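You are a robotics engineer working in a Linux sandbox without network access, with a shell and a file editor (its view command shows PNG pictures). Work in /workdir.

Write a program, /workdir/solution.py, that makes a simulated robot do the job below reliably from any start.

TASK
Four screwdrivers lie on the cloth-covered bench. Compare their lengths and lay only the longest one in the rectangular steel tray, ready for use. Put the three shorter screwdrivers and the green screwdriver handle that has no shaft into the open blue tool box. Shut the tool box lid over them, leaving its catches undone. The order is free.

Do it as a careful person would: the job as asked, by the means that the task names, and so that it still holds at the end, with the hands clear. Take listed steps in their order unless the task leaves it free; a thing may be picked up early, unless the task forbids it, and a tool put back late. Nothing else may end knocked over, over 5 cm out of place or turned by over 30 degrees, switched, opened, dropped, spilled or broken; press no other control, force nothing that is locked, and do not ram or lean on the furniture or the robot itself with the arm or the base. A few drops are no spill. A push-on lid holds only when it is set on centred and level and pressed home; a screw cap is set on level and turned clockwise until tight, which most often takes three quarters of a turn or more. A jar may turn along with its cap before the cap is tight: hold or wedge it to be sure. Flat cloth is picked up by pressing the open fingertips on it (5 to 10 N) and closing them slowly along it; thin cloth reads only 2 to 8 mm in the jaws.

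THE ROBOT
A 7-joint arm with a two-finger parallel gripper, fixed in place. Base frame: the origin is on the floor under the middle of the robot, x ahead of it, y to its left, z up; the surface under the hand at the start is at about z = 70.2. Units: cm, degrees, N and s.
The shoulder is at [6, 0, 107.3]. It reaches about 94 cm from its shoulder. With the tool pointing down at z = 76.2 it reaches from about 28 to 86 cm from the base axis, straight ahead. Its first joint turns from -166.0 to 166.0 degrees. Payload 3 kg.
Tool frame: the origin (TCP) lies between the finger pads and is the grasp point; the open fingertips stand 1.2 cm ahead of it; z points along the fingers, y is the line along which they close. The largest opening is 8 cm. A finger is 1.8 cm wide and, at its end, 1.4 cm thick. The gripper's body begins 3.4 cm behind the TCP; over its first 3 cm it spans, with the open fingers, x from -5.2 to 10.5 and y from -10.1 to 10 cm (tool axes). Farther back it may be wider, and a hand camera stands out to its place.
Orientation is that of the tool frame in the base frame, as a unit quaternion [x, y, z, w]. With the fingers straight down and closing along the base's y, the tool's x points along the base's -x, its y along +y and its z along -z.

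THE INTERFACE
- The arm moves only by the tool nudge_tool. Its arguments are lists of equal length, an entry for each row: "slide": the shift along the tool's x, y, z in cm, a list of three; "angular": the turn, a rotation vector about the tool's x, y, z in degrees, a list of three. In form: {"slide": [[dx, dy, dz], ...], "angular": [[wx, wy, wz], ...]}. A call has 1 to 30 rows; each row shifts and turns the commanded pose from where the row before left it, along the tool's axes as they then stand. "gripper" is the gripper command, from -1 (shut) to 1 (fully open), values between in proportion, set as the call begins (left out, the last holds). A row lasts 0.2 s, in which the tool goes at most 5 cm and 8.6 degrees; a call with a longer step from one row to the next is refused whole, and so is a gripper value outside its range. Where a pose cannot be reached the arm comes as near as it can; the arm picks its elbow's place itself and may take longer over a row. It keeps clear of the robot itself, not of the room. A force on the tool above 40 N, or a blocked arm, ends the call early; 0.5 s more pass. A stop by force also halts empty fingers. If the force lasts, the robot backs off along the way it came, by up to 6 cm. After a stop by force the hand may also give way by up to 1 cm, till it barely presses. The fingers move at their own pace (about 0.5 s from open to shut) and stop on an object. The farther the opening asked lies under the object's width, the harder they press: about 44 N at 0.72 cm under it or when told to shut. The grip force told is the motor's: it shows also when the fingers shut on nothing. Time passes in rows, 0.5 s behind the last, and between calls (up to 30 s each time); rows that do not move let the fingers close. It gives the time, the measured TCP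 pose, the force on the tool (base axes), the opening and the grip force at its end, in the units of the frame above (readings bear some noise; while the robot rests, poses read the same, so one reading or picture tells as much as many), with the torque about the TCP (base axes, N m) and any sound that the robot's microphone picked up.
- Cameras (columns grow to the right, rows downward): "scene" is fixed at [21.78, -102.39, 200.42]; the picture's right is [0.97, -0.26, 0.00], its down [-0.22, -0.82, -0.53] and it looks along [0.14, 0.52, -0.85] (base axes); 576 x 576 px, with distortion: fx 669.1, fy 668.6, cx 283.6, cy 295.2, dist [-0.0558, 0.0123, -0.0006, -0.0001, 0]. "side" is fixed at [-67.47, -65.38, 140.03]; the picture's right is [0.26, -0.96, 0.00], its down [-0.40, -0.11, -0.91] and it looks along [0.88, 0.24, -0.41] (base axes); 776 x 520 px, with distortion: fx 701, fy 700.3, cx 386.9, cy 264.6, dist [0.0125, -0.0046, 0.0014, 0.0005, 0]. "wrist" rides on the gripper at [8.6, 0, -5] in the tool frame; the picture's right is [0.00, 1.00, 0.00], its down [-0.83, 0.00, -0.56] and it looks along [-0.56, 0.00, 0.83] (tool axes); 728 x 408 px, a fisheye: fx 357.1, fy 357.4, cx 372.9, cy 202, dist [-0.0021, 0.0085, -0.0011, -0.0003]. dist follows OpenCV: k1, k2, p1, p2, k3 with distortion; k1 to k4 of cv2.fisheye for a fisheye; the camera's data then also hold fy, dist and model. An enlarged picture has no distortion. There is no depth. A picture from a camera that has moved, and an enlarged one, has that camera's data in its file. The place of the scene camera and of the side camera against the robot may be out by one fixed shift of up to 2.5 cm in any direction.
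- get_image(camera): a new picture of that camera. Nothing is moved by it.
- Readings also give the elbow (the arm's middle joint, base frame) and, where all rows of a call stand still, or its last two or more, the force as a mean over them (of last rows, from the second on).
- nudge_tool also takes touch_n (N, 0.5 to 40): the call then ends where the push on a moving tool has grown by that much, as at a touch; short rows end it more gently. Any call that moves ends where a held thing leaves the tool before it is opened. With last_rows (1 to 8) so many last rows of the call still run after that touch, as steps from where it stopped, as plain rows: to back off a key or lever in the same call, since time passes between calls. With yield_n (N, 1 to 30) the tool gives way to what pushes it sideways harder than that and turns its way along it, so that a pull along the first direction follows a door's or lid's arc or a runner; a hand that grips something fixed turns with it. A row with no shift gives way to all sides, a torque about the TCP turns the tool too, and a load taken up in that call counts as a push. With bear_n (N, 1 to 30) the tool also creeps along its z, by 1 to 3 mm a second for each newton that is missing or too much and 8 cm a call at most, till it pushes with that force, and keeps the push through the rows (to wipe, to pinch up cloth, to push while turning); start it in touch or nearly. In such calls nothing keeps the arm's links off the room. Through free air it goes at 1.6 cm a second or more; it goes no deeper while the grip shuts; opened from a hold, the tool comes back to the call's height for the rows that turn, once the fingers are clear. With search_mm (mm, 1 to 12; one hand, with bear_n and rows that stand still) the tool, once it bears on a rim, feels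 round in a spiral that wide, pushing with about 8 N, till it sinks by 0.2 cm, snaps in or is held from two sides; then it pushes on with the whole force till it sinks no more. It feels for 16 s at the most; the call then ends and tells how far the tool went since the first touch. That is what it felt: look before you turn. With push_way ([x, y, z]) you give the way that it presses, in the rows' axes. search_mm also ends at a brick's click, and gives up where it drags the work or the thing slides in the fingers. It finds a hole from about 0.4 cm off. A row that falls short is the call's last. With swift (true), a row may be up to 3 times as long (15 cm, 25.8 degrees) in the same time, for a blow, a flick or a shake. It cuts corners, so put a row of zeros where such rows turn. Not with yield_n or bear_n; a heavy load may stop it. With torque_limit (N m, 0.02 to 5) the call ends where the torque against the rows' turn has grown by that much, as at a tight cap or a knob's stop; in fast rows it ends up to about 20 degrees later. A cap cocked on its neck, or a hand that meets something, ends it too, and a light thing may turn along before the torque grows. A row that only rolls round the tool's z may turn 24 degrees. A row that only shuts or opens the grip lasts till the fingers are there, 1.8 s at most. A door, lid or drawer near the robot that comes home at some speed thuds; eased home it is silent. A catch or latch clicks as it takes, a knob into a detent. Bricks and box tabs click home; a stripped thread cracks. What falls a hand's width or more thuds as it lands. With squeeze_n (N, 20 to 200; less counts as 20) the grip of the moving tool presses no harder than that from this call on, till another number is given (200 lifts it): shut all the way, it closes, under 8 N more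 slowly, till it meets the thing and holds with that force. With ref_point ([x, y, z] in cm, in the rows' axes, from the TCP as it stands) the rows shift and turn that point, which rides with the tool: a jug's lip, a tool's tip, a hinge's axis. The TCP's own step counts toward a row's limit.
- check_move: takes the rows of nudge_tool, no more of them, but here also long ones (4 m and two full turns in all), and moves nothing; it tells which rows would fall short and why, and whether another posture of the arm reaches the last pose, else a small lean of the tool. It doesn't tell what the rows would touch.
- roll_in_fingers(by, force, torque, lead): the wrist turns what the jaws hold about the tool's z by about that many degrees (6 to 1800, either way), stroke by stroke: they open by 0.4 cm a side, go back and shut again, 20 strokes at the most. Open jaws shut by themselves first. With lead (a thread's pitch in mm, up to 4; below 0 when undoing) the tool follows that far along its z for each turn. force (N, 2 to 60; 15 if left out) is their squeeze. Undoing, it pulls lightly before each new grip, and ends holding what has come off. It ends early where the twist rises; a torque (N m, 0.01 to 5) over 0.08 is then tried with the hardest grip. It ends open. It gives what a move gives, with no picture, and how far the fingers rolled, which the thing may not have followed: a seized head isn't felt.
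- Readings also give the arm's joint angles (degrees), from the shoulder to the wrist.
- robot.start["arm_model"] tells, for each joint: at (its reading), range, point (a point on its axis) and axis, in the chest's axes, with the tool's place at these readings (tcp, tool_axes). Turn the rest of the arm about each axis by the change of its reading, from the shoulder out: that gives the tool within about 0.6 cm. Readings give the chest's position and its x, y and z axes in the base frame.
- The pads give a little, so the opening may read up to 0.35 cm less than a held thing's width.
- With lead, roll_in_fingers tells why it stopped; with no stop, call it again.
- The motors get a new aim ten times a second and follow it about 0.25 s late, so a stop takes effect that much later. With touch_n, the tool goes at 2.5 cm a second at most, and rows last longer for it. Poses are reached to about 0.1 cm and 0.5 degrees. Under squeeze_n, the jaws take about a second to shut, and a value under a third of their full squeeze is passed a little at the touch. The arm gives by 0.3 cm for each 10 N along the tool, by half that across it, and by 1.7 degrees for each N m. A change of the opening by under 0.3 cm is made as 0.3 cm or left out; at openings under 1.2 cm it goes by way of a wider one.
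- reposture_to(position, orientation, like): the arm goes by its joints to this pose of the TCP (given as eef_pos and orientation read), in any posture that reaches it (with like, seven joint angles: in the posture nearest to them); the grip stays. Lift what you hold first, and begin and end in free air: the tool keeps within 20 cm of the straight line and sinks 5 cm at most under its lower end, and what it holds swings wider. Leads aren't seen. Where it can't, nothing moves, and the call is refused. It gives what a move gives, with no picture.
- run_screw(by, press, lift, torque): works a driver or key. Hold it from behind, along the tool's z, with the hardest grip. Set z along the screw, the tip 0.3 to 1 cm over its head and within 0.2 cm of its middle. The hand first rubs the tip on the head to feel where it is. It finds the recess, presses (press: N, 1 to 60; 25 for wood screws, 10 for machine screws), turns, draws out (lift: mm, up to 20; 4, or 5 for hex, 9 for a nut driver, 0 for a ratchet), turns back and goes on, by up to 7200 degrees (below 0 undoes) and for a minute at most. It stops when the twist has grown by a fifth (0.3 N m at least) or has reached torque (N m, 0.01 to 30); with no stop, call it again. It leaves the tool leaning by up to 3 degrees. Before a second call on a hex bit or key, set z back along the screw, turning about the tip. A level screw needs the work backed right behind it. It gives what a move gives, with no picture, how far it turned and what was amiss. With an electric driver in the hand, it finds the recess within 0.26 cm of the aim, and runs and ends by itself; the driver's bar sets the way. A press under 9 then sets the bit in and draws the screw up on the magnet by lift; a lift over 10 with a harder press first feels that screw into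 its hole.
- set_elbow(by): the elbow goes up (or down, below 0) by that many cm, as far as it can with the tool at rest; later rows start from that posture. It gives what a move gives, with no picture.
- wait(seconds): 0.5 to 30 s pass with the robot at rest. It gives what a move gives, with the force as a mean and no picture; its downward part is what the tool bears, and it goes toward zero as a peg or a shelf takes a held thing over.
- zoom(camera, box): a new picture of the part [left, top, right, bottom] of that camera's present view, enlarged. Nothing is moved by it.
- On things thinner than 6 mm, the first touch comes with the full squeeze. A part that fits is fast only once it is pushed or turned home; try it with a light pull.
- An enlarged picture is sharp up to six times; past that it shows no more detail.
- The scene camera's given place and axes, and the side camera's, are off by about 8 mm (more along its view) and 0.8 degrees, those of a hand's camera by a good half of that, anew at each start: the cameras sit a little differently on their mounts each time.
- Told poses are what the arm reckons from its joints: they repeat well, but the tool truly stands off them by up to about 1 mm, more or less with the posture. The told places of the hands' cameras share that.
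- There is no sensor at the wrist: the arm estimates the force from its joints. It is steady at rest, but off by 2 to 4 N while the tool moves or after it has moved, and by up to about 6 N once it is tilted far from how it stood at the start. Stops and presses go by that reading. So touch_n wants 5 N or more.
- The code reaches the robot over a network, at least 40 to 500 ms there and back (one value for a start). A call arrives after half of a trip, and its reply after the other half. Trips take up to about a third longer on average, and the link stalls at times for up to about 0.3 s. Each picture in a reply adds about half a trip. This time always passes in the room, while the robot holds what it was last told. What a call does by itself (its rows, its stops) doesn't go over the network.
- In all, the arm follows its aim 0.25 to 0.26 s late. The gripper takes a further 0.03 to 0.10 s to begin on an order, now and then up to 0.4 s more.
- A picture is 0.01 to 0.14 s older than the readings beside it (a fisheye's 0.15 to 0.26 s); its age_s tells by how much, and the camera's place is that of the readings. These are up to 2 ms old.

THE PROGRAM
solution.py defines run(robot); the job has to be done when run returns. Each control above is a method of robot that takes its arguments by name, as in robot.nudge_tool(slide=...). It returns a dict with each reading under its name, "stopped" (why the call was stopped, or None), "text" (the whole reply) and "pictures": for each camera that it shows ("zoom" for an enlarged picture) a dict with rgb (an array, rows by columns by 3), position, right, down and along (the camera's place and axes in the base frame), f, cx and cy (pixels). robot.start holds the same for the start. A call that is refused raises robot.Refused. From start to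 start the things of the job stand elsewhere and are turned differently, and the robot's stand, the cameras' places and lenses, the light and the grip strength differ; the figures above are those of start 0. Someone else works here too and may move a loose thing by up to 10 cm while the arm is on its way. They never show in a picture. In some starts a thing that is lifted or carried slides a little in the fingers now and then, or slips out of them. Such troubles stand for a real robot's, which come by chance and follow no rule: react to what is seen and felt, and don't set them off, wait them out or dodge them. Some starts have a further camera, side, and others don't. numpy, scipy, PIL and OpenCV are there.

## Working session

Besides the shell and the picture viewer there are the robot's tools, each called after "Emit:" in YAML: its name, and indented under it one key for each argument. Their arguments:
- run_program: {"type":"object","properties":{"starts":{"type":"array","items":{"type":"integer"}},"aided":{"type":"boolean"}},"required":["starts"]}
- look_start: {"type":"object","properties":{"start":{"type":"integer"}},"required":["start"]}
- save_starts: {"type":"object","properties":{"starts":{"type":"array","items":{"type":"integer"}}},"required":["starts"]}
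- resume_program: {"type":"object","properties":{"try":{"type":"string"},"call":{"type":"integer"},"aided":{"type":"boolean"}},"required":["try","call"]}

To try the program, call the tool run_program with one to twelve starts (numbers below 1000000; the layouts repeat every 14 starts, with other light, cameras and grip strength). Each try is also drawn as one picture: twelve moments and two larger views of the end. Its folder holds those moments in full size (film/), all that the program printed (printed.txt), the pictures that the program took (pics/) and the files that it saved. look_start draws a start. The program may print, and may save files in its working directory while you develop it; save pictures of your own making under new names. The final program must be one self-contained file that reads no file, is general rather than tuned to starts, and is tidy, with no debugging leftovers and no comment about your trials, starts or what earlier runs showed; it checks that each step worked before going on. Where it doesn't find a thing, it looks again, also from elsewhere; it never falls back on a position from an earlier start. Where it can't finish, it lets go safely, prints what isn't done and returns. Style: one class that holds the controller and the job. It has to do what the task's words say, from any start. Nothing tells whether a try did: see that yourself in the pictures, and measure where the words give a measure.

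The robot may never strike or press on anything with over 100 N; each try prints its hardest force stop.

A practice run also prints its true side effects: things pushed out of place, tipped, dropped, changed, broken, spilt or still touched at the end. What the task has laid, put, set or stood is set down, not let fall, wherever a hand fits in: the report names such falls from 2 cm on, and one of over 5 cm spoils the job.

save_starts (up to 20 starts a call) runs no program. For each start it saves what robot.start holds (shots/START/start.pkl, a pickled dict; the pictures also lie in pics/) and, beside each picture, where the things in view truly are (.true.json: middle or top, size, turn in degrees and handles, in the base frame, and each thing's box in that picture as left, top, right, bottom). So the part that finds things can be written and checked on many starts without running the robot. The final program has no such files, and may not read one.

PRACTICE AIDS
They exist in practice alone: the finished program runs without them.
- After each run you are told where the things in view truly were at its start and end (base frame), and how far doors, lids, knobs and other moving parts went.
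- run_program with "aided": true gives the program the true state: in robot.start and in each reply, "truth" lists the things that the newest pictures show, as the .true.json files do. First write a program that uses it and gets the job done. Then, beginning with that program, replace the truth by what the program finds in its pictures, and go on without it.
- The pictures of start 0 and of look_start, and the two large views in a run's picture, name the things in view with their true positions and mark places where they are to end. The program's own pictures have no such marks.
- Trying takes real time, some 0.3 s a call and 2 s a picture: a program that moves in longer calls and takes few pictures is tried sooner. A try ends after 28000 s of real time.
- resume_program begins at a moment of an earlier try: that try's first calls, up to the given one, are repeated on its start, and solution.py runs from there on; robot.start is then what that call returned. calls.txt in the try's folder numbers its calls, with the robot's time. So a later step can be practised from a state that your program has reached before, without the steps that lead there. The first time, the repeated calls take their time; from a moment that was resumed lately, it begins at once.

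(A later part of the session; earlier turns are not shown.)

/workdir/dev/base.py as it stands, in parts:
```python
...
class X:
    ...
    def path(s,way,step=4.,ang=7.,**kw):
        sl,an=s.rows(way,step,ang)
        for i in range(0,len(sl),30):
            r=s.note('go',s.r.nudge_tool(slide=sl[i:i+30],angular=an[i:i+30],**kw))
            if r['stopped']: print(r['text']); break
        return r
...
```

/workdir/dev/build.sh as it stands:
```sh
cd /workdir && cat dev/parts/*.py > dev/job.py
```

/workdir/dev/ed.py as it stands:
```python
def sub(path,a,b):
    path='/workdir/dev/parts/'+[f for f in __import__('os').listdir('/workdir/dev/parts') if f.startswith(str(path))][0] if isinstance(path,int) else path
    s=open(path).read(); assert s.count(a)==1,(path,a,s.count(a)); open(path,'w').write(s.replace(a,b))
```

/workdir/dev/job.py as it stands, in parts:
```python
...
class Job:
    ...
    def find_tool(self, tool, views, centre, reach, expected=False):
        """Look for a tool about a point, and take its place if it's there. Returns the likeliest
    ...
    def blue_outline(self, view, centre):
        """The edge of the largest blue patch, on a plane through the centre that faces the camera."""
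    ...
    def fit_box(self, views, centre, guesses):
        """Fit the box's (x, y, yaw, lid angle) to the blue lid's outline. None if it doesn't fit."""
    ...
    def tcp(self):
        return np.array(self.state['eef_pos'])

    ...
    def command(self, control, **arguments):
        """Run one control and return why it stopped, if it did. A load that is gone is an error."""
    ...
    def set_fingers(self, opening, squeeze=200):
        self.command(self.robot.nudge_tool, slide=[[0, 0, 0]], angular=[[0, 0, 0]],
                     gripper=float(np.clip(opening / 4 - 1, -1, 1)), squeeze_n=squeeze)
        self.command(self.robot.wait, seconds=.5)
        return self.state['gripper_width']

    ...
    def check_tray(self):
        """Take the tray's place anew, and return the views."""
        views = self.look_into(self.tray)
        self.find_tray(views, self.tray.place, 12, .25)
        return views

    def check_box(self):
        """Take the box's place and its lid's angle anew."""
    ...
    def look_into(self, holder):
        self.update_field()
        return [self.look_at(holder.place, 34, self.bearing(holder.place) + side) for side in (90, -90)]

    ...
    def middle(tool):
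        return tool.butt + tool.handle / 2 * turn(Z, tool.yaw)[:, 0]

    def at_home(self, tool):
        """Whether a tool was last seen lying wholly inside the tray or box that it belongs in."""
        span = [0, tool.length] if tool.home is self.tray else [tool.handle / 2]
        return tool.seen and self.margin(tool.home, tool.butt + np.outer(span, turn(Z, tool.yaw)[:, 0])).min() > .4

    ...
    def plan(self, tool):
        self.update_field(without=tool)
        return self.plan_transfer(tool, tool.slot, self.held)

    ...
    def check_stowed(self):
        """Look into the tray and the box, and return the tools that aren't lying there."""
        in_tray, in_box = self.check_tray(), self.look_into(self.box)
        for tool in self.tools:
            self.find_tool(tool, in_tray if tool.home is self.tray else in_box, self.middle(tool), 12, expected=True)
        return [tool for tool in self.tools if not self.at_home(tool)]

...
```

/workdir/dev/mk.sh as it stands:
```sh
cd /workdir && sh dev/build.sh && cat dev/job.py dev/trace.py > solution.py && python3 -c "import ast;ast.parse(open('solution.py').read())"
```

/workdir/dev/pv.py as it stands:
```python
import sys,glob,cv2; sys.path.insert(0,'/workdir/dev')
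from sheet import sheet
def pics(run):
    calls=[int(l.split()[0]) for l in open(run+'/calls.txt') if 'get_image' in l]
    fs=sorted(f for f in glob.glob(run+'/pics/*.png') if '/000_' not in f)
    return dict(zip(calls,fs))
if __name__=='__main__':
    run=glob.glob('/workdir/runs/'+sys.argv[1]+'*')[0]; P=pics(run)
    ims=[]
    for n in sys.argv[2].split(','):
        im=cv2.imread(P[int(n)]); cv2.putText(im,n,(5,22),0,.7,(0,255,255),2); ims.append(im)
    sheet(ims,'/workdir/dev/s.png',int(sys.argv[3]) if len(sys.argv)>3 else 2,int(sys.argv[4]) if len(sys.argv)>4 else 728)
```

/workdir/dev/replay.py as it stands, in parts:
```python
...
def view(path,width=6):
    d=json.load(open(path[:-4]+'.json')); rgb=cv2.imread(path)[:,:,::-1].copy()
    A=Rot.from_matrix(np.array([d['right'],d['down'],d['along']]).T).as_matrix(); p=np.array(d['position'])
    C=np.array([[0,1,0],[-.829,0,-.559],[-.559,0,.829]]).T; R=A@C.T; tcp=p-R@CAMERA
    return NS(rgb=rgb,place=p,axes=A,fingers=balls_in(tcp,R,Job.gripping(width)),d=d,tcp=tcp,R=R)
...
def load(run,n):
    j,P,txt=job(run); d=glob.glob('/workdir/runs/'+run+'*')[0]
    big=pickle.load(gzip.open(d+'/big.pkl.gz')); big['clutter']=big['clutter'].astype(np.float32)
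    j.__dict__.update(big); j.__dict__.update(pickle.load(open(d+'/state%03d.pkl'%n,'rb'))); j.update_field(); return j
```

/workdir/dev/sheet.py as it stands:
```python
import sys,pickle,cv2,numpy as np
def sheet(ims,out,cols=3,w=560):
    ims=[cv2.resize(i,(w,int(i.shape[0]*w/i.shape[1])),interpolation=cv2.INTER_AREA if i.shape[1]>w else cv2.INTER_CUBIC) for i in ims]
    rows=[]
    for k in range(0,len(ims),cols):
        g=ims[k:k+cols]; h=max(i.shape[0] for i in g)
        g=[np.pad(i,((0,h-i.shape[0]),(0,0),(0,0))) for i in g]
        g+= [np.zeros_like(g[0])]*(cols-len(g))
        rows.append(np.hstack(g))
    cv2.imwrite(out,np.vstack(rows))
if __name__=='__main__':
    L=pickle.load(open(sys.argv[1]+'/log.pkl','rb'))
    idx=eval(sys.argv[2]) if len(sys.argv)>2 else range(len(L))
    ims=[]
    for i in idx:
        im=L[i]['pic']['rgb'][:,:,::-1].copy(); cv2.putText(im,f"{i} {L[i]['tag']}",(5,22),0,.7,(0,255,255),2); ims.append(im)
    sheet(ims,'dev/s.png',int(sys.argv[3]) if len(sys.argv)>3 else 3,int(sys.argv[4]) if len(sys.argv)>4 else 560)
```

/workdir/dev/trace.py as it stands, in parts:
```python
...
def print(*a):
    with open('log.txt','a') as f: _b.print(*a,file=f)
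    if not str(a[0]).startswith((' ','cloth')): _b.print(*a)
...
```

```bash
cd /workdir; python3 - <<'EOF'
import cv2,sys
sys.path.insert(0,'dev')
from sheet import sheet
ims=[]
for n in (252,256,263,269,272,275):
    im=cv2.imread(f'runs/023_start81/pics/{n}_wrist.png')[170:400,220:520]
    ims.append(cv2.resize(im,None,fx=2,fy=2,interpolation=cv2.INTER_CUBIC))
sheet(ims,'dev/s.png',3,600)
EOF
```

```text
(no output)
```

View /workdir/dev/s.png

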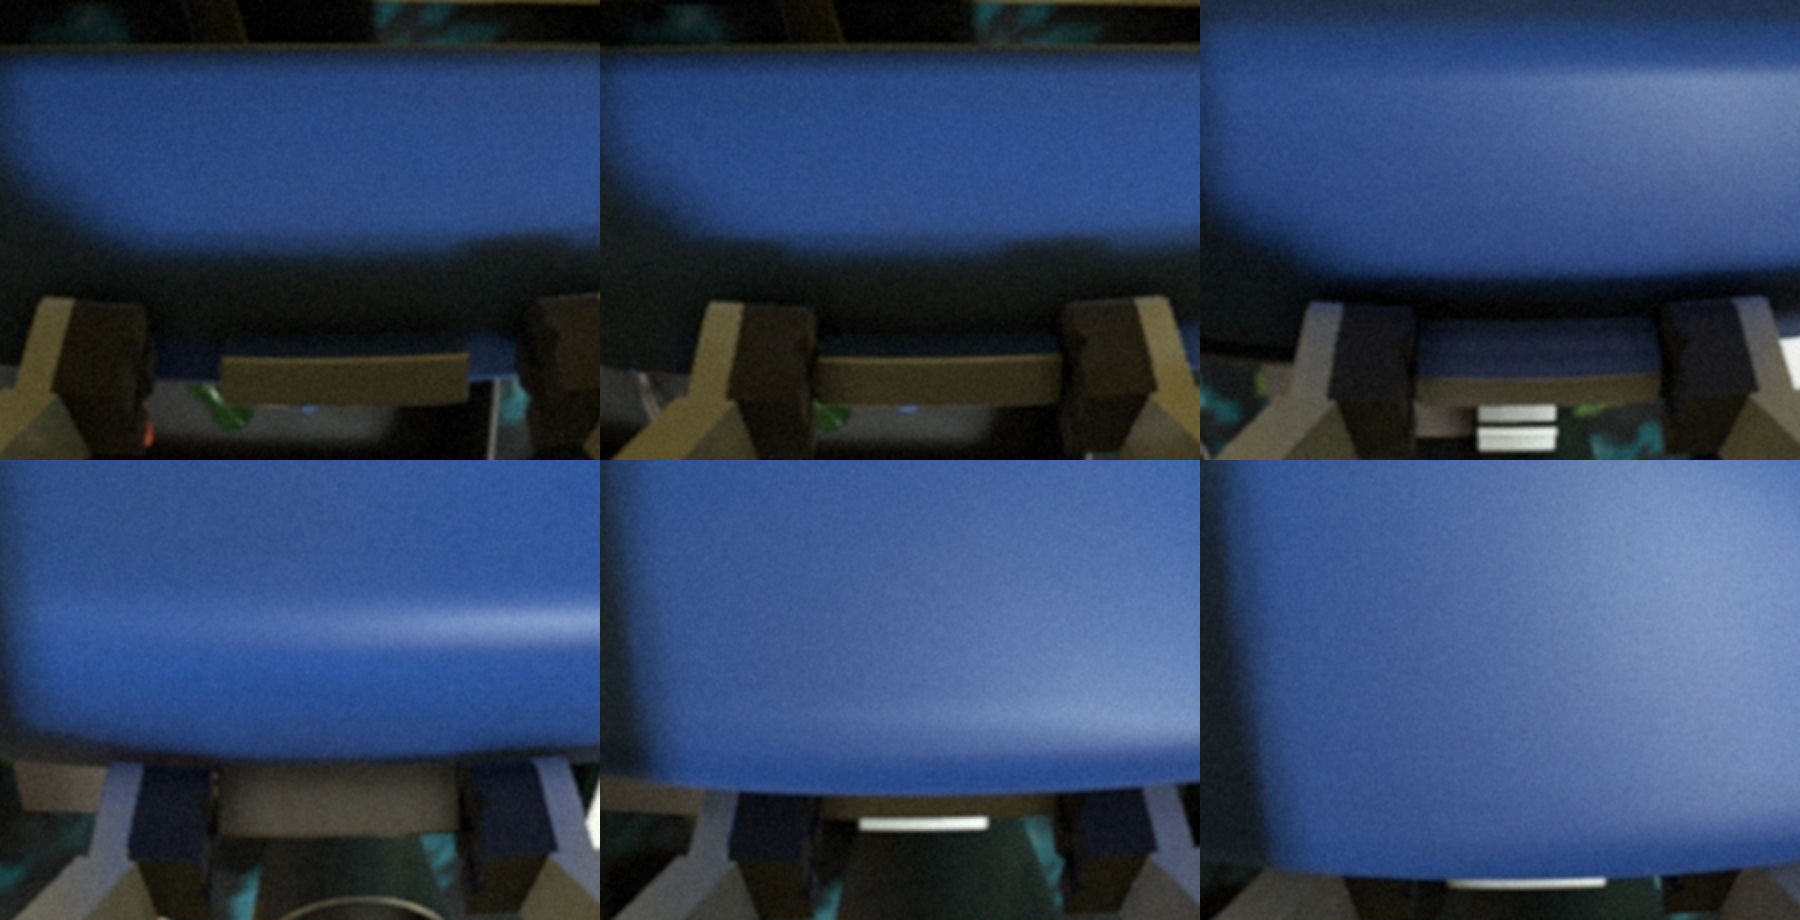

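```bash
cd /workdir; ls shots | tr '\n' ' '; ls shots/3/pics; cat > /tmp/mv.py <<'EOF'
import glob,json,re,numpy as np
N={'yellow':('large screwdriver',11),'brown':('thin screwdriver',7.2),'red':('short screwdriver',6.7),'green':('screwdriver handle',9.2),'blue':('stubby screwdriver',5.3)}
for run in sorted(glob.glob('/workdir/runs/01[579]_*')):
    n=int(run.split('start')[1]); T={}
    for f in glob.glob('/workdir/shots/%d/pics/*.true.json'%(n%14)):
        d=json.load(open(f)); d=d if isinstance(d,list) else next(v for v in d.values() if isinstance(v,list))
        for t in d: T[t['name']]=t
    txt=open((glob.glob(run+'/log.txt')+[run+'/printed.txt'])[0]).read(); out=[]
    for c,(name,h) in N.items():
        m=re.search(r'find \d+ %s \d+ (\S+) (\[.*?\])'%c,txt); t=T.get(name)
        if not t or not m: out.append('-'); continue
        y=np.radians(t['yaw']); p=np.array(t['centre'][:2])+(h/2-t['size'][0]/2)*np.array([np.cos(y),np.sin(y)])
        out.append(round(float(np.linalg.norm(p-eval(m[2]))),1))
    m=re.search(r'tray \d+ (\S+) (\[.*?\])',txt); t=T.get('steel tray')
    out.append(round(float(np.linalg.norm(np.subtract(t['centre'][:2],eval(m[2])[:2]))),1) if t else '-')
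    m=re.search(r'box \d+ (\[.*?\])',txt); t=T.get('tool box')
    out.append(round(float(np.linalg.norm(np.subtract(t['centre'][:2],eval(m[1])[:2]))),1) if t else '-')
    print(run[-11:],n%14,out)
EOF
python3 /tmp/mv.py
```

```text
0 1 10 11 12 13 14 15 16 17 18 19 2 3 4 5 6 7 8 9 000_scene.json
000_scene.png
000_scene.true.json
000_side.json
000_side.png
000_side.true.json
000_wrist.json
000_wrist.png
000_wrist.true.json
015_start58 2 [0.2, 0.1, 0.1, 0.3, 0.2, '-', '-']
015_start59 3 [0.1, 0.3, 0.2, 0.2, 0.7, '-', '-']
015_start60 4 [0.1, 0.2, 0.2, 0.2, 0.1, '-', '-']
015_start61 5 [0.0, 0.2, 0.1, 0.4, 0.2, '-', '-']
015_start62 6 [0.1, 0.0, 0.1, 0.4, 0.2, '-', '-']
015_start63 7 [0.2, 0.3, 0.2, 0.5, 0.2, '-', '-']
017_start64 8 [0.1, 0.1, 0.1, 0.1, 0.2, '-', '-']
017_start65 9 [0.1, 0.1, 0.1, 0.1, 0.3, '-', '-']
017_start66 10 [0.1, 0.3, 0.2, 0.2, 0.1, '-', '-']
017_start67 11 [0.2, 0.2, 0.2, 0.4, 0.3, '-', '-']
017_start68 12 [0.1, 0.1, 0.1, 0.2, 0.2, '-', '-']
017_start69 13 [0.1, 0.1, 0.1, 0.2, 0.2, '-', '-']
019_start70 0 [0.0, 0.5, 0.1, 0.1, 0.3, '-', '-']
019_start74 4 [0.1, 0.1, 0.1, 0.3, 0.1, '-', '-']
019_start76 6 [0.1, 0.0, 0.1, 0.5, 0.2, '-', '-']
019_start77 7 [0.1, 0.1, 0.0, 0.2, 0.1, '-', '-']
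019_start79 9 [0.1, 0.2, 0.1, 0.2, 0.1, '-', '-']
019_start81 11 [0.2, 0.1, 0.3, 0.5, 0.2, '-', '-']
019_start82 12 [0.2, 0.1, 0.1, 0.2, 0.1, '-', '-']
019_start93 9 [0.1, 0.1, 0.1, 0.2, 0.1, '-', '-']
```

```bash
cd /workdir; cat > /tmp/bx.py <<'EOF'
import sys; sys.path.insert(0,'/workdir/dev')
import numpy as np, replay, glob, re
from job import *
for run in sorted(glob.glob('/workdir/runs/019_*')):
    name=run.split('/')[-1]; j,P,txt=replay.job(name)
    b=eval(re.search(r'box \d+ (\[.*?\])',txt)[1])
    for m in re.finditer(r'inhand\s+(\d+)',txt):
        n=int(m[1]); v=replay.view(P[n],2.5)
        if v.tcp[0]<60: continue
        c=np.array([*b[:2],84.2]); o=j.blue_outline(v,c); out=[]
        for sh in ((0,0),(4,0),(0,4),(0,-4),(-4,0)):
            p=j.fit_box([v],c+[*sh,0],[np.add(b,[*sh,0,0])])
            out.append(None if p is None else (p-b-[*sh,0,0]).round(1).tolist())
        print(name,n,v.tcp.round(),None if o is None else len(o[2]),out)
EOF
python3 /tmp/bx.py
```

```text
019_start70 94 [80.  8. 86.] None [None, None, None, None, None]
019_start70 116 [84. -2. 86.] 43 [[1.9, -2.9, 7.0, -5.4], [-3.5, -4.5, 2.5, -10.4], [-0.2, 0.9, -0.2, -0.1], [0.5, 0.6, 2.3, -4.9], None]
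019_start70 140 [82. -5. 85.] None [None, None, None, None, None]
019_start70 166 [84. -8. 86.] None [None, None, None, None, None]
019_start74 93 [74.  7. 85.] None [None, None, None, None, None]
019_start74 114 [75.  2. 85.] None [None, None, None, None, None]
019_start74 139 [79. -5. 85.] None [None, None, None, None, None]
019_start74 163 [74. -5. 85.] None [None, None, None, None, None]
019_start76 85 [ 66. -25.  82.] None [None, None, None, None, None]
019_start76 107 [80. 11. 87.] None [None, None, None, None, None]
019_start76 134 [81.  7. 85.] None [None, None, None, None, None]
019_start76 159 [83. -1. 86.] None [None, None, None, None, None]
019_start76 201 [83. -2. 88.] 41 [[-0.1, -3.1, 0.3, -0.7], [-4.1, 2.0, 0.3, -7.9], None, None, None]
019_start77 105 [76. 23. 85.] None [None, None, None, None, None]
019_start77 132 [78. 23. 84.] None [None, None, None, None, None]
019_start77 159 [82. 16. 85.] 49 [[0.0, -0.6, 0.2, 8.8], None, None, None, [4.0, 7.8, 0.0, 3.1]]
019_start77 205 [82. 10. 85.] None [None, [-4.1, -3.4, 0.2, -0.7], None, None, None]
019_start79 95 [76. 16. 88.] 163 [None, None, None, None, None]
019_start79 121 [78. 12. 87.] 109 [None, None, None, None, None]
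019_start79 147 [78.  8. 86.] 81 [None, None, None, None, None]
019_start79 173 [77.  3. 88.] None [None, None, None, None, None]
019_start81 70 [ 62. -26.  84.] None [None, None, None, None, None]
019_start81 94 [74. 11. 85.] None [None, None, None, None, None]
019_start81 120 [75.  7. 85.] None [None, None, None, None, None]
019_start81 147 [77.  3. 85.] None [None, None, None, None, None]
019_start81 173 [77. -3. 85.] None [None, None, None, None, None]
019_start82 92 [79.  5. 87.] None [None, None, None, None, None]
019_start82 115 [80.  1. 85.] None [None, None, None, None, None]
019_start82 140 [83. -7. 85.] None [None, None, None, None, None]
019_start82 188 [ 84. -12.  87.] None [None, None, None, None, None]
019_start93 97 [76. 16. 88.] 63 [[-5.3, 0.3, 0.9, 3.5], None, [-5.3, -4.0, 0.7, 3.2], [-5.4, 4.3, 1.3, 5.3], None]
019_start93 122 [77. 10. 88.] 80 [None, None, None, None, None]
019_start93 150 [79.  7. 86.] 103 [None, None, None, None, None]
019_start93 198 [77.  3. 88.] None [None, None, None, None, None]
```

```bash
cd /workdir; python3 - <<'EOF'
import sys; sys.path.insert(0,'dev')
from ed import sub
sub(6,"""    def set_fingers(self, opening, squeeze=200):
        self.command(self.robot.nudge_tool, slide=[[0, 0, 0]], angular=[[0, 0, 0]],
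                     gripper=float(np.clip(opening / 4 - 1, -1, 1)), squeeze_n=squeeze)
""","""    def set_fingers(self, opening):
        self.command(self.robot.nudge_tool, slide=[[0, 0, 0]], angular=[[0, 0, 0]],
                     gripper=float(np.clip(opening / 4 - 1, -1, 1)))
""")
sub(7,"""                if attempt:
                    self.check_tray() if tool.home is self.tray else self.check_box()
                    put = self.plan(tool).put
""","""                if attempt:
                    look_again()
                    put = self.plan(tool).put
""")
sub(7,"""        tool, put = plan.grip.tool, plan.put
""","""        tool, put = plan.grip.tool, plan.put
        look_again = self.check_tray if tool.home is self.tray else self.check_box
""")
sub(7,"""        for _ in range(8):
            try:
                if not tool.seen and""","""        for _ in range(12):
            try:
                if not tool.seen and""")
sub(7,'''        """Look into the tray and the box, and return the tools that aren't lying there."""
        in_tray, in_box = self.check_tray(), self.look_into(self.box)
        for tool in self.tools:
            self.find_tool(tool, in_tray if tool.home is self.tray else in_box, self.middle(tool), 12, expected=True)
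        return [tool for tool in self.tools if not self.at_home(tool)]
''','''        """Look for each tool once more where it belongs."""
        try:
            in_tray = self.check_tray()
            self.check_box()
            in_box = self.look_into(self.box)
            for tool in self.tools:
                views = in_tray if tool.home is self.tray else in_box
                self.find_tool(tool, views, self.middle(tool), 12, expected=True)
        except RuntimeError as trouble:
            print(f'The last look: {trouble}.')
''')
sub(7,"""            left = self.check_stowed()
""","""            self.check_stowed()
            left = [tool for tool in (longest, *rest) if not self.at_home(tool)]
""")
EOF
sh dev/mk.sh; awk 'length>120{print FILENAME":"FNR": "length}' dev/parts/*.py
```

```text
dev/parts/4_find.py:130: 135
dev/parts/5_plan.py:113: 126
dev/parts/7_job.py:18: 123
```

Emit:
run_program:
  starts: [85,86,87,89,90,92,94,97]
  aided: true

```text
start 85: the program ran to its end; ended at 650 s after 256 calls; force stops 0; side effects: none; picture: runs/026_start85/film.png
truly, at the start (base frame, cm): large screwdriver middle [30.2, -40.2, 71.5], turned -129.0 degrees; tool tray top [62.2, -39.6, 70.6], turned 167.0 degrees; thin screwdriver middle [43.9, -42.2, 70.9], turned -81.0 degrees; toolbox top [84.0, -4.0, 70.6], turned -90.0 degrees; short screwdriver middle [51.9, -20.3, 71.1], turned -42.0 degrees; stubby screwdriver middle [35.8, -72.5, 71.8], turned -87.0 degrees; screwdriver handle middle [29.0, -58.7, 71.3], turned 1.0 degrees; tool box lid middle [97.7, -4.0, 88.8], turned to 92.6 degrees (shut 0.0, open 105.0)
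truly, at the end (base frame, cm): large screwdriver middle [62.4, -39.9, 71.9], turned -37.0 degrees; tool tray top [62.2, -39.6, 70.6], turned 167.0 degrees; thin screwdriver middle [83.6, 0.7, 71.3], turned -13.0 degrees; short screwdriver middle [83.1, -4.8, 71.5], turned 21.0 degrees; stubby screwdriver middle [82.8, -13.9, 72.2], turned -139.0 degrees; screwdriver handle middle [84.2, -8.7, 71.7], turned -157.0 degrees; tool box lid middle [83.7, -4.3, 83.8], turned to -0.0 degrees (shut 0.0, open 105.0); spray bottle trigger middle [56.8, 10.9, 92.7], turned to -0.0 degrees (shut 0.0, open 20.0); kitchen scale tare button middle [65.1, 35.0, 89.9], slid to -0.0 (shut 0.0, open 0.2); spray bottle middle [60.0, 9.0, 83.7], turned -30.0 degrees; kitchen scale middle [73.7, 40.5, 88.9], turned -90.0 degrees; tool box left catch middle [72.4, 5.7, 76.7], turned to 80.0 degrees (shut 0.0, open 80.0)
truly, parts that move: tool box lid turns from 0 (shut) to 105 (open) degrees: 92.6 at the start, -0 to 92.9 on the way, -0 at the end; spray bottle trigger turns from 0 (shut) to 20 (open) degrees: -0 at the start, -0 to -0 on the way, -0 at the end; tool box right catch turns from 0 (shut) to 80 (open) degrees: 80 at the start, 80 to 80 on the way, 80 at the end; tool box left catch turns from 0 (shut) to 80 (open) degrees: 80 at the start, 80 to 80 on the way, 80 at the end; kitchen scale tare button slides from 0 (shut) to 2 (open) mm: -0 at the start, -0 to -0 on the way, -0 at the end
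The blue tool: the fingers missed it.
end 256 648.7 879.38 [-0.39, 0.25, -0.31, -0.23, -0.3, 0.17] 70.2

start 86: the program ran to its end; ended at 497 s after 231 calls; force stops 0; side effects: none; picture: runs/026_start86/film.png
truly, at the start (base frame, cm): large screwdriver middle [29.0, -28.3, 71.5], turned 32.0 degrees; tool tray top [56.1, -30.6, 70.6], turned -84.0 degrees; thin screwdriver middle [35.0, -44.1, 70.9], turned -141.0 degrees; toolbox top [76.6, 8.6, 70.6], turned -82.0 degrees; short screwdriver middle [29.3, -17.4, 71.1], turned -8.0 degrees; stubby screwdriver middle [24.6, -71.1, 71.8], turned -151.0 degrees; screwdriver handle middle [48.3, -52.7, 71.3], turned -24.0 degrees; tool box lid middle [91.9, 10.8, 87.6], turned to 104.8 degrees (shut 0.0, open 105.0)
truly, at the end (base frame, cm): large screwdriver middle [55.9, -30.9, 71.9], turned -108.0 degrees; tool tray top [56.1, -30.6, 70.6], turned -84.0 degrees; thin screwdriver middle [74.5, 14.4, 71.3], turned 20.0 degrees; short screwdriver middle [76.3, 10.0, 71.5], turned 34.0 degrees; stubby screwdriver middle [79.0, 0.0, 72.2], turned 39.0 degrees; screwdriver handle middle [74.9, 3.8, 71.7], turned -150.0 degrees; tool box lid middle [75.7, 8.4, 83.8], turned to -0.0 degrees (shut 0.0, open 105.0); spray bottle trigger middle [49.4, 18.9, 92.7], turned to -0.0 degrees (shut 0.0, open 20.0); kitchen scale tare button middle [60.1, 40.0, 89.9], slid to -0.0 (shut 0.0, open 0.2); spray bottle middle [52.6, 17.0, 83.7], turned -30.0 degrees; kitchen scale middle [68.7, 45.5, 88.9], turned -90.0 degrees; tool box left catch middle [63.2, 16.8, 76.7], turned to 80.0 degrees (shut 0.0, open 80.0)
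truly, parts that move: tool box lid turns from 0 (shut) to 105 (open) degrees: 104.8 at the start, -0 to 105 on the way, -0 at the end; spray bottle trigger turns from 0 (shut) to 20 (open) degrees: -0 at the start, -0 to -0 on the way, -0 at the end; tool box right catch turns from 0 (shut) to 80 (open) degrees: 80 at the start, 80 to 80 on the way, 80 at the end; tool box left catch turns from 0 (shut) to 80 (open) degrees: 80 at the start, 80 to 80 on the way, 80 at the end; kitchen scale tare button slides from 0 (shut) to 2 (open) mm: -0 at the start, -0 to -0 on the way, -0 at the end
end 231 496.3 777.18 [-0.62, -0.38, -0.03, 0.07, 0.07, -0.58] 70.2

start 87: the program ran to its end; ended at 523 s after 237 calls; force stops 0; side effects: none; picture: runs/026_start87/film.png
truly, at the start (base frame, cm): large screwdriver middle [32.8, -27.0, 71.5], turned 0.0 degrees; tool tray top [63.4, -35.7, 70.6], turned 178.0 degrees; thin screwdriver middle [38.3, -47.8, 70.9], turned 82.0 degrees; toolbox top [84.0, 1.1, 70.6], turned -90.0 degrees; short screwdriver middle [52.2, -20.3, 71.1], turned 29.0 degrees; stubby screwdriver middle [56.5, -65.5, 71.8], turned -75.0 degrees; screwdriver handle middle [34.7, -59.8, 71.3], turned -8.0 degrees; tool box lid middle [97.7, 1.1, 88.8], turned to 92.6 degrees (shut 0.0, open 105.0)
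truly, at the end (base frame, cm): large screwdriver middle [62.7, -35.4, 71.9], turned -27.0 degrees; tool tray top [63.4, -35.7, 70.6], turned 178.0 degrees; thin screwdriver middle [83.0, 6.9, 71.3], turned 22.0 degrees; short screwdriver middle [83.2, 1.5, 71.5], turned 6.0 degrees; stubby screwdriver middle [81.8, -8.5, 72.2], turned -140.0 degrees; screwdriver handle middle [84.8, -3.3, 71.7], turned 162.0 degrees; tool box lid middle [83.7, 0.8, 83.8], turned to -0.0 degrees (shut 0.0, open 105.0); spray bottle trigger middle [56.8, 15.8, 92.7], turned to -0.0 degrees (shut 0.0, open 20.0); kitchen scale tare button middle [65.1, 40.0, 89.9], slid to -0.0 (shut 0.0, open 0.2); spray bottle middle [60.0, 14.0, 83.7], turned -30.0 degrees; tool box left catch middle [72.4, 10.8, 76.7], turned to 80.0 degrees (shut 0.0, open 80.0); kitchen scale middle [73.7, 45.5, 88.9], turned -90.0 degrees
truly, parts that move: tool box lid turns from 0 (shut) to 105 (open) degrees: 92.6 at the start, -0 to 92.9 on the way, -0 at the end; spray bottle trigger turns from 0 (shut) to 20 (open) degrees: -0 at the start, -0 to -0 on the way, -0 at the end; tool box right catch turns from 0 (shut) to 80 (open) degrees: 80 at the start, 80 to 80 on the way, 80 at the end; tool box left catch turns from 0 (shut) to 80 (open) degrees: 80 at the start, 80 to 80 on the way, 80 at the end; kitchen scale tare button slides from 0 (shut) to 2 (open) mm: -0 at the start, -0 to -0 on the way, -0 at the end
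end 237 522.7 767.03 [-0.11, 0.18, -0.88, -0.11, 0.02, -0.2] 70.2

start 89: the program ran to its end; ended at 479 s after 221 calls; force stops 0; side effects: none; picture: runs/026_start89/film.png
truly, at the start (base frame, cm): large screwdriver middle [31.0, -28.4, 71.5], turned -109.0 degrees; tool tray top [58.7, -33.3, 70.6], turned 76.0 degrees; thin screwdriver middle [44.2, -39.3, 70.9], turned -88.0 degrees; toolbox top [81.8, 5.8, 70.6], turned -83.0 degrees; short screwdriver middle [49.8, -9.0, 71.1], turned 149.0 degrees; stubby screwdriver middle [35.6, -48.3, 71.8], turned 17.0 degrees; screwdriver handle middle [46.9, -59.1, 71.3], turned 154.0 degrees; tool box lid middle [97.2, 7.6, 87.6], turned to 105.0 degrees (shut 0.0, open 105.0); spray bottle trigger middle [53.7, 18.8, 92.7], turned to -0.0 degrees (shut 0.0, open 20.0); spray bottle middle [56.9, 17.0, 83.7], turned -30.0 degrees; tool box left catch middle [69.2, 14.3, 76.7], turned to 80.0 degrees (shut 0.0, open 80.0); tool box right catch middle [71.6, -5.5, 76.7], turned to 80.0 degrees (shut 0.0, open 80.0); steel tumbler middle [60.9, -7.0, 75.2], turned -90.0 degrees; grease tin middle [54.9, 3.0, 71.6], turned -80.0 degrees
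truly, at the end (base frame, cm): large screwdriver middle [58.6, -33.5, 71.9], turned -128.0 degrees; tool tray top [58.7, -33.3, 70.6], turned 76.0 degrees; thin screwdriver middle [80.5, 11.8, 71.3], turned 17.0 degrees; short screwdriver middle [81.3, 6.2, 71.5], turned 173.0 degrees; stubby screwdriver middle [80.2, -3.1, 72.2], turned -7.0 degrees; screwdriver handle middle [83.1, 1.4, 71.7], turned 168.0 degrees; tool box lid middle [81.6, 5.7, 83.8], turned to -0.0 degrees (shut 0.0, open 105.0); spray bottle trigger middle [53.7, 18.8, 92.7], turned to -0.0 degrees (shut 0.0, open 20.0); kitchen scale tare button middle [65.1, 40.0, 89.9], slid to -0.0 (shut 0.0, open 0.2); spray bottle middle [56.9, 17.0, 83.7], turned -30.0 degrees; kitchen scale middle [73.7, 45.5, 88.9], turned -90.0 degrees; tool box left catch middle [69.2, 14.3, 76.7], turned to 80.0 degrees (shut 0.0, open 80.0)
truly, parts that move: tool box lid turns from 0 (shut) to 105 (open) degrees: 105 at the start, -0 to 105 on the way, -0 at the end; spray bottle trigger turns from 0 (shut) to 20 (open) degrees: -0 at the start, -0 to -0 on the way, -0 at the end; tool box left catch turns from 0 (shut) to 80 (open) degrees: 80 at the start, 80 to 80 on the way, 80 at the end; tool box right catch turns from 0 (shut) to 80 (open) degrees: 80 at the start, 80 to 80 on the way, 80 at the end; kitchen scale tare button slides from 0 (shut) to 2 (open) mm: -0 at the start, -0 to -0 on the way, -0 at the end
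end 221 478.9 762.9 [0.21, 0.72, -0.05, -0.59, -0.24, -0.25] 70.2

start 90: the program ran to its end; ended at 1585 s after 643 calls; force stops 0; side effects: none; picture: runs/026_start90/film.png
truly, at the start (base frame, cm): large screwdriver middle [28.8, -21.7, 71.5], turned -110.0 degrees; tool tray top [62.8, -28.9, 70.6], turned 179.0 degrees; thin screwdriver middle [37.2, -34.4, 70.9], turned 91.0 degrees; toolbox top [84.0, 5.3, 70.6], turned -90.0 degrees; short screwdriver middle [45.5, -11.3, 71.1], turned -165.0 degrees; stubby screwdriver middle [59.5, -52.3, 71.8], turned -69.0 degrees; screwdriver handle middle [45.2, -64.4, 71.3], turned 81.0 degrees; tool box lid middle [97.7, 5.3, 88.8], turned to 92.6 degrees (shut 0.0, open 105.0)
truly, at the end (base frame, cm): large screwdriver middle [62.7, -29.4, 71.9], turned -155.0 degrees; tool tray top [62.8, -28.9, 70.6], turned 179.0 degrees; thin screwdriver middle [83.7, 11.2, 71.3], turned -12.0 degrees; short screwdriver middle [82.4, 7.7, 71.5], turned -7.0 degrees; stubby screwdriver middle [80.8, -2.1, 72.2], turned -160.0 degrees; screwdriver handle middle [84.8, 2.4, 71.7], turned 160.0 degrees; tool box lid middle [83.7, 5.3, 83.8], turned to -0.0 degrees (shut 0.0, open 105.0); spray bottle trigger middle [56.8, 20.0, 92.7], turned to -0.0 degrees (shut 0.0, open 20.0); spray bottle middle [60.0, 18.2, 83.7], turned -30.0 degrees; kitchen scale tare button middle [65.1, 45.0, 89.9], slid to -0.0 (shut 0.0, open 0.2); bulb switch rocker middle [91.8, 5.0, 134.3], turned to 7.0 degrees (shut -7.0, open 7.0); tool box left catch middle [72.5, 15.3, 76.7], turned to 80.0 degrees (shut 0.0, open 80.0); kitchen scale middle [73.7, 50.5, 88.9], turned -90.0 degrees
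truly, parts that move: tool box lid turns from 0 (shut) to 105 (open) degrees: 92.6 at the start, -0 to 92.9 on the way, -0 at the end; spray bottle trigger turns from 0 (shut) to 20 (open) degrees: -0 at the start, -0 to -0 on the way, -0 at the end; tool box right catch turns from 0 (shut) to 80 (open) degrees: 80 at the start, 80 to 80 on the way, 80 at the end; tool box left catch turns from 0 (shut) to 80 (open) degrees: 80 at the start, 80 to 80 on the way, 80 at the end; kitchen scale tare button slides from 0 (shut) to 2 (open) mm: -0 at the start, -0 to -0 on the way, -0 at the end; bulb switch rocker turns from -7 (shut) to 7 (open) degrees: 7 at the start, 7 to 7 on the way, 7 at the end
The blue tool: its place is unsure.
The blue tool: its place is unsure.
The blue tool: its place is unsure.
The blue tool: its place is unsure.
The blue tool: its place is unsure.
The blue tool: its place is unsure.
The blue tool: its place is unsure.
The blue tool: its place is unsure.
The blue tool: its place is unsure.
The blue tool: its place is unsure.
The blue tool: its place is unsure.
end 643 1584.5 2199.55 [0.16, 0.2, 0.77, -0.09, 0.11, -0.19] 70.2

start 92: the program ran to its end; ended at 481 s after 228 calls; force stops 0; side effects: none; picture: runs/026_start92/film.png
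truly, at the start (base frame, cm): large screwdriver middle [31.8, -35.9, 71.5], turned -109.0 degrees; tool tray top [50.6, -34.1, 70.6], turned -106.0 degrees; thin screwdriver middle [32.4, -15.6, 70.9], turned 56.0 degrees; toolbox top [75.7, 4.0, 70.6], turned -90.0 degrees; short screwdriver middle [44.9, -8.9, 71.1], turned 150.0 degrees; stubby screwdriver middle [23.4, -56.1, 71.8], turned -102.0 degrees; screwdriver handle middle [44.5, -56.2, 71.3], turned -14.0 degrees; tool box lid middle [91.2, 4.0, 87.6], turned to 105.0 degrees (shut 0.0, open 105.0)
truly, at the end (base frame, cm): large screwdriver middle [49.9, -34.9, 71.9], turned 50.0 degrees; tool tray top [50.6, -34.1, 70.6], turned -106.0 degrees; thin screwdriver middle [75.3, 9.7, 71.3], turned 9.0 degrees; short screwdriver middle [74.5, 5.0, 71.5], turned 31.0 degrees; stubby screwdriver middle [76.6, -4.7, 72.2], turned 33.0 degrees; screwdriver handle middle [75.8, 0.5, 71.7], turned 23.0 degrees; tool box lid middle [75.4, 3.9, 83.8], turned to -0.0 degrees (shut 0.0, open 105.0); spray bottle trigger middle [48.6, 18.8, 92.7], turned to -0.0 degrees (shut 0.0, open 20.0); kitchen scale tare button middle [60.1, 40.0, 89.9], slid to -0.0 (shut 0.0, open 0.2); spray bottle middle [51.8, 17.0, 83.7], turned -30.0 degrees; kitchen scale middle [68.7, 45.5, 88.9], turned -90.0 degrees; tool box left catch middle [64.2, 14.0, 76.7], turned to 80.0 degrees (shut 0.0, open 80.0)
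truly, parts that move: tool box lid turns from 0 (shut) to 105 (open) degrees: 105 at the start, -0 to 105 on the way, -0 at the end; tool box right catch turns from 0 (shut) to 80 (open) degrees: 80 at the start, 80 to 80 on the way, 80 at the end; spray bottle trigger turns from 0 (shut) to 20 (open) degrees: -0 at the start, -0 to -0 on the way, -0 at the end; tool box left catch turns from 0 (shut) to 80 (open) degrees: 80 at the start, 80 to 80 on the way, 80 at the end; kitchen scale tare button slides from 0 (shut) to 2 (open) mm: -0 at the start, -0 to -0 on the way, -0 at the end
end 228 480.8 765.93 [-0.07, 0.04, -0.73, 0.16, -0.06, 0.01] 70.2

start 94: the program ran to its end; ended at 624 s after 241 calls; force stops 0; side effects: none; picture: runs/026_start94/film.png
truly, at the start (base frame, cm): large screwdriver middle [32.7, -34.2, 71.5], turned -90.0 degrees; tool tray top [62.9, -46.0, 70.6], turned -133.0 degrees; thin screwdriver middle [42.5, -46.3, 70.9], turned -61.0 degrees; toolbox top [84.0, -7.8, 70.6], turned -90.0 degrees; short screwdriver middle [50.6, -26.4, 71.1], turned 5.0 degrees; stubby screwdriver middle [31.5, -77.2, 71.8], turned -20.0 degrees; screwdriver handle middle [45.9, -72.0, 71.3], turned -162.0 degrees; tool box lid middle [97.7, -7.8, 88.8], turned to 92.6 degrees (shut 0.0, open 105.0); spray bottle trigger middle [56.8, 7.1, 92.7], turned to -0.0 degrees (shut 0.0, open 20.0); spanner middle [34.0, -16.8, 70.6], turned -10.0 degrees
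truly, at the end (base frame, cm): large screwdriver middle [62.4, -46.3, 71.9], turned -157.0 degrees; tool tray top [62.9, -46.0, 70.6], turned -133.0 degrees; thin screwdriver middle [83.1, -2.0, 71.3], turned -11.0 degrees; toolbox top [83.8, -7.8, 70.6], turned -90.0 degrees; short screwdriver middle [82.6, -6.0, 71.5], turned -12.0 degrees; stubby screwdriver middle [83.5, -14.2, 72.2], turned -9.0 degrees; screwdriver handle middle [81.2, -10.0, 71.7], turned 178.0 degrees; tool box lid middle [83.6, -7.8, 83.8], turned to -0.0 degrees (shut 0.0, open 105.0); spray bottle trigger middle [56.8, 7.1, 92.7], turned to -0.0 degrees (shut 0.0, open 20.0); kitchen scale tare button middle [65.1, 25.0, 89.9], slid to -0.0 (shut 0.0, open 0.2); kitchen scale middle [73.7, 30.5, 88.9], turned -90.0 degrees; spray bottle middle [60.0, 5.2, 83.7], turned -30.0 degrees; tool box left catch middle [72.4, 2.2, 76.7], turned to 80.0 degrees (shut 0.0, open 80.0)
truly, parts that move: tool box lid turns from 0 (shut) to 105 (open) degrees: 92.6 at the start, 0 to 92.7 on the way, -0 at the end; spray bottle trigger turns from 0 (shut) to 20 (open) degrees: -0 at the start, -0 to -0 on the way, -0 at the end; tool box right catch turns from 0 (shut) to 80 (open) degrees: 80 at the start, 80 to 80 on the way, 80 at the end; tool box left catch turns from 0 (shut) to 80 (open) degrees: 80 at the start, 80 to 80 on the way, 80 at the end; kitchen scale tare button slides from 0 (shut) to 2 (open) mm: -0 at the start, -0 to -0 on the way, -0 at the end
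The blue tool: the fingers missed it.
end 241 622.6 860.99 [0.08, -0.08, -0.51, 0.07, -0.34, 0.43] 70.2

start 97: the program ran to its end; ended at 510 s after 232 calls; force stops 0; side effects: none; picture: runs/026_start97/film.png
truly, at the start (base frame, cm): large screwdriver middle [26.7, -26.2, 71.5], turned -93.0 degrees; tool tray top [57.2, -25.3, 70.6], turned 84.0 degrees; thin screwdriver middle [37.7, -29.4, 70.9], turned -72.0 degrees; toolbox top [75.7, 9.0, 70.6], turned -90.0 degrees; short screwdriver middle [44.8, -3.1, 71.1], turned 155.0 degrees; stubby screwdriver middle [37.5, -64.3, 71.8], turned -68.0 degrees; screwdriver handle middle [28.2, -50.5, 71.3], turned -129.0 degrees; tool box lid middle [91.2, 9.0, 87.6], turned to 105.0 degrees (shut 0.0, open 105.0)
truly, at the end (base frame, cm): large screwdriver middle [57.6, -25.2, 71.9], turned -119.0 degrees; tool tray top [57.2, -25.3, 70.6], turned 84.0 degrees; thin screwdriver middle [75.4, 15.1, 71.3], turned 14.0 degrees; short screwdriver middle [75.7, 9.6, 71.5], turned 166.0 degrees; stubby screwdriver middle [73.2, 0.2, 72.2], turned -9.0 degrees; screwdriver handle middle [73.5, 5.5, 71.7], turned -29.0 degrees; tool box lid middle [75.5, 9.0, 83.8], turned to -0.0 degrees (shut 0.0, open 105.0); spray bottle trigger middle [48.5, 23.9, 92.7], turned to -0.0 degrees (shut 0.0, open 20.0); kitchen scale tare button middle [60.1, 45.0, 89.9], slid to -0.0 (shut 0.0, open 0.2); spray bottle middle [51.7, 22.0, 83.7], turned -30.0 degrees; bulb switch rocker middle [86.8, 5.0, 134.3], turned to 7.0 degrees (shut -7.0, open 7.0); tool box left catch middle [64.2, 18.9, 76.7], turned to 80.0 degrees (shut 0.0, open 80.0); kitchen scale middle [68.7, 50.5, 88.9], turned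 -90.0 degrees
truly, parts that move: tool box lid turns from 0 (shut) to 105 (open) degrees: 105 at the start, -0 to 105 on the way, -0 at the end; tool box right catch turns from 0 (shut) to 80 (open) degrees: 80 at the start, 80 to 80 on the way, 80 at the end; spray bottle trigger turns from 0 (shut) to 20 (open) degrees: -0 at the start, -0 to -0 on the way, -0 at the end; tool box left catch turns from 0 (shut) to 80 (open) degrees: 80 at the start, 80 to 80 on the way, 80 at the end; bulb switch rocker turns from -7 (shut) to 7 (open) degrees: 7 at the start, 7 to 7 on the way, 7 at the end; kitchen scale tare button slides from 0 (shut) to 2 (open) mm: -0 at the start, -0 to -0 on the way, -0 at the end
end 232 510.1 793.39 [-0.05, -0.17, -0.34, -0.07, -0.6, -0.05] 70.2
```

```bash
cd /workdir; python3 dev/ev.py 026_start85 026_start86 026_start87 026_start89 026_start92 026_start94 026_start97 | cut -c1-170; grep -n "blue" runs/026_start90/log.txt | head -14 | cut -c1-200;  grep -n "blue" runs/026_start90/log.txt | tail -8 | cut -c1-200
```

```text
== 026_start85
      T 163 stubby screwdriver [35.8, -72.5, 71.8] -> [38.4, -81.7, 71.8] -79.0 0
The blue tool: the fingers missed it.
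  plan 177 blue [16.1, 20.0, 11.7, 14.5] pick [0.0, -0.3, 0.8, 0.8, 1.5] [-79.0, 25.0, 0.0] 13.75 put [84.8, -11.7, 75.0] [-147.0, 5.0, 7.0] fall 1.66 gap 0.51 39
      T 197 stubby screwdriver [82.2, -13.4, 73.9] -> [82.7, -13.6, 72.2] -140.0 0
end 256 648.7 879.38 [-0.39, 0.25, -0.31, -0.23, -0.3, 0.17] 70.2
== 026_start86
   STOP 72 nudge_tool stopped in row 9: force [58.23, -24.08, 72.16] [-0.6, -1.8, 2.4] 2.78
   STOP 218 nudge_tool stopped in row 20: force [72.24, -2.06, 92.79] [-2.2, 1.2, -0.4] 3.58
end 231 496.3 777.18 [-0.62, -0.38, -0.03, 0.07, 0.07, -0.58] 70.2
== 026_start87
end 237 522.7 767.03 [-0.11, 0.18, -0.88, -0.11, 0.02, -0.2] 70.2
== 026_start89
   STOP 105 nudge_tool stopped in row 11: force [51.43, -10.1, 71.88] [0.6, -0.3, 0.9] 3.55
   STOP 208 nudge_tool stopped in row 29: the held thing left the tool [73.0, -5.3, 81.82] [-0.7, -1.5, -0.6] 0.0
end 221 478.9 762.9 [0.21, 0.72, -0.05, -0.59, -0.24, -0.25] 70.2
== 026_start92
  inhand  70 [-0.8, -0.1, 0.0] 1 2.79 | shut 65 2.79 33.0 [-
  inhand  93 [-0.4, 0.1, -0.3] 30 1.26 | shut 87 1.44 32.7 [0
end 228 480.8 765.93 [-0.07, 0.04, -0.73, 0.16, -0.06, 0.01] 70.2
== 026_start94
      T 152 stubby screwdriver [31.5, -77.2, 71.8] -> [39.9, -80.3, 71.8] -19.0 0
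The blue tool: the fingers missed it.
end 241 622.6 860.99 [0.08, -0.08, -0.51, 0.07, -0.34, 0.43] 70.2
== 026_start97
  plan 104 red [29.7, 27.9, 28.9, 31.5] pick [-2.3, -16.6, 0.7, 0.5, 3.9] [-43.0, 31.0, 3.0] 0.09 put [77.7, 9.6, 72.5] [-12.0, 30.0, -4.0] fall 0.23 gap 1.28 56
   STOP 113 nudge_tool stopped in row 10: force [46.69, -3.88, 71.89] [-1.5, 2.6, 1.6] 4.03
  find 178 blue 1 0.43 [71.85, 0.74] -10.59 ([0.7, 0.3, 0.1], -2)
end 232 510.1 793.39 [-0.05, -0.17, -0.34, -0.07, -0.6, -0.05] 70.2
8:  find 56 blue 16 0.76 [58.83, -50.34] -73.0 ([0.0, 0.1, 0.5], -4)
12:  length blue 5.3
13:  find 65 blue 3 0.95 [58.92, -50.26] -71.0 ([-0.0, 0.2, 0.1], -2)
14:  length blue 8.0
41:  plan 166 blue [27.6, 31.4, 23.8, 22.9] pick [3.8, 34.8, 0.7, 0.8, 5.7] [142.0, -20.0, -4.0] 1.41 put [80.9, -1.0, 74.1] [173.0, -9.0, 6.0] fall 0.92 gap 0.54 39
42:  find 174 blue 1 0.62 [60.5, -51.17] -88.0 ([1.4, 1.3, 0.1], -19)
43:  plan 174 blue [62.5, 80.7, 67.8, 153.7] pick [13.0, -18.8, 0.3, 0.7, 55.8] [-103.0, -17.0, 14.0] 0.27 put [79.1, -0.2, 74.2] [-14.0, -17.0, 0.0] fall 1.22 gap 0.46 32
44:  find 181 blue 1 0.64 [57.67, -50.34] -64.0 ([-0.4, -1.0, 0.1], 5)
45:  plan 181 blue [18.0, 21.3, 16.8, 14.2] pick [-0.0, 24.4, 0.7, 0.8, 8.7] [140.0, -20.0, 0.0] 1.58 put [80.9, -1.1, 73.9] [173.0, -8.0, 6.0] fall 1.01 gap 0.48 39
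46:  find 188 blue 1 0.63 [60.25, -51.01] -86.0 ([1.2, 1.2, 0.1], -17)
47:  plan 188 blue [65.9, 83.6, 66.1, 120.4] pick [14.8, -0.0, 0.4, 0.8, 13.4] [-89.0, 10.0, 15.0] 0.0 put [82.3, -1.2, 74.0] [-21.0, 9.0, -3.0] fall 0.98 gap 0.33 43
48:  find 193 blue 1 0.76 [58.44, -50.34] -73.0 ([-0.1, -0.3, 0.1], -4)
49:The blue tool: its place is unsure.
50:  plan 193 blue [24.6, 29.2, 23.8, 21.8] pick [1.8, 34.7, 0.7, 0.9, 2.6] [141.0, -20.0, -2.0] 1.21 put [80.7, -1.1, 73.7] [174.0, -10.0, 9.0] fall 0.85 gap 0.45 39
165:  plan 546 blue [18.3, 22.0, 15.1, 14.4] pick [-0.2, 26.2, 0.8, 0.8, -1.9] [137.0, -20.0, 0.0] 1.64 put [81.0, -1.1, 73.5] [173.0, -10.0, 6.0] fall 0.82 gap 0.35 39
166:  find 552 blue 1 0.5 [58.97, -52.33] -86.0 ([1.6, 1.8, 0.1], -12)
167:  plan 552 blue [32.0, 47.3, 28.5, 60.1] pick [10.6, 5.5, 0.6, 0.9, -0.1] [-84.0, 20.0, 11.0] 0.37 put [84.1, -1.7, 75.0] [144.0, 5.0, -1.0] fall 1.39 gap 1.3 14
168:  find 560 blue 1 0.83 [57.31, -50.91] -78.0 ([-0.2, 0.6, 0.1], -4)
169:  plan 560 blue [23.0, 28.2, 19.9, 19.9] pick [11.6, 17.0, 0.7, 0.8, 6.0] [-65.0, 20.0, 12.0] 1.12 put [83.9, -0.8, 74.6] [-143.0, 9.0, 7.0] fall 0.98 gap 0.82 39
170:  find 568 blue 1 0.89 [56.89, -51.07] -72.0 ([-0.2, 0.1, 0.1], 2)
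174:  find 586 blue 1 0.87 [83.09, -1.11] -155.58 ([-0.4, -0.1, 0.1], 4)
181:  find 610 blue 2 0.83 [83.0, -1.52] -157.58 ([-0.1, 0.3, 0.1], 2)
```

```bash
cd /workdir; python3 dev/pv.py 026_start90 174,181,188,193 2 728; grep -n "T .* stubby" runs/026_start90/log.txt | cut -c1-150
```

```text
79:      T 278 stubby screwdriver [59.5, -52.3, 71.8] -> [57.2, -52.4, 73.1] -73.0 65
80:      T 279 stubby screwdriver [57.2, -52.4, 73.1] -> [57.4, -53.3, 71.8] -74.0 64
173:      T 582 stubby screwdriver [80.8, -2.4, 73.3] -> [80.8, -2.0, 72.2] -160.0 64
```

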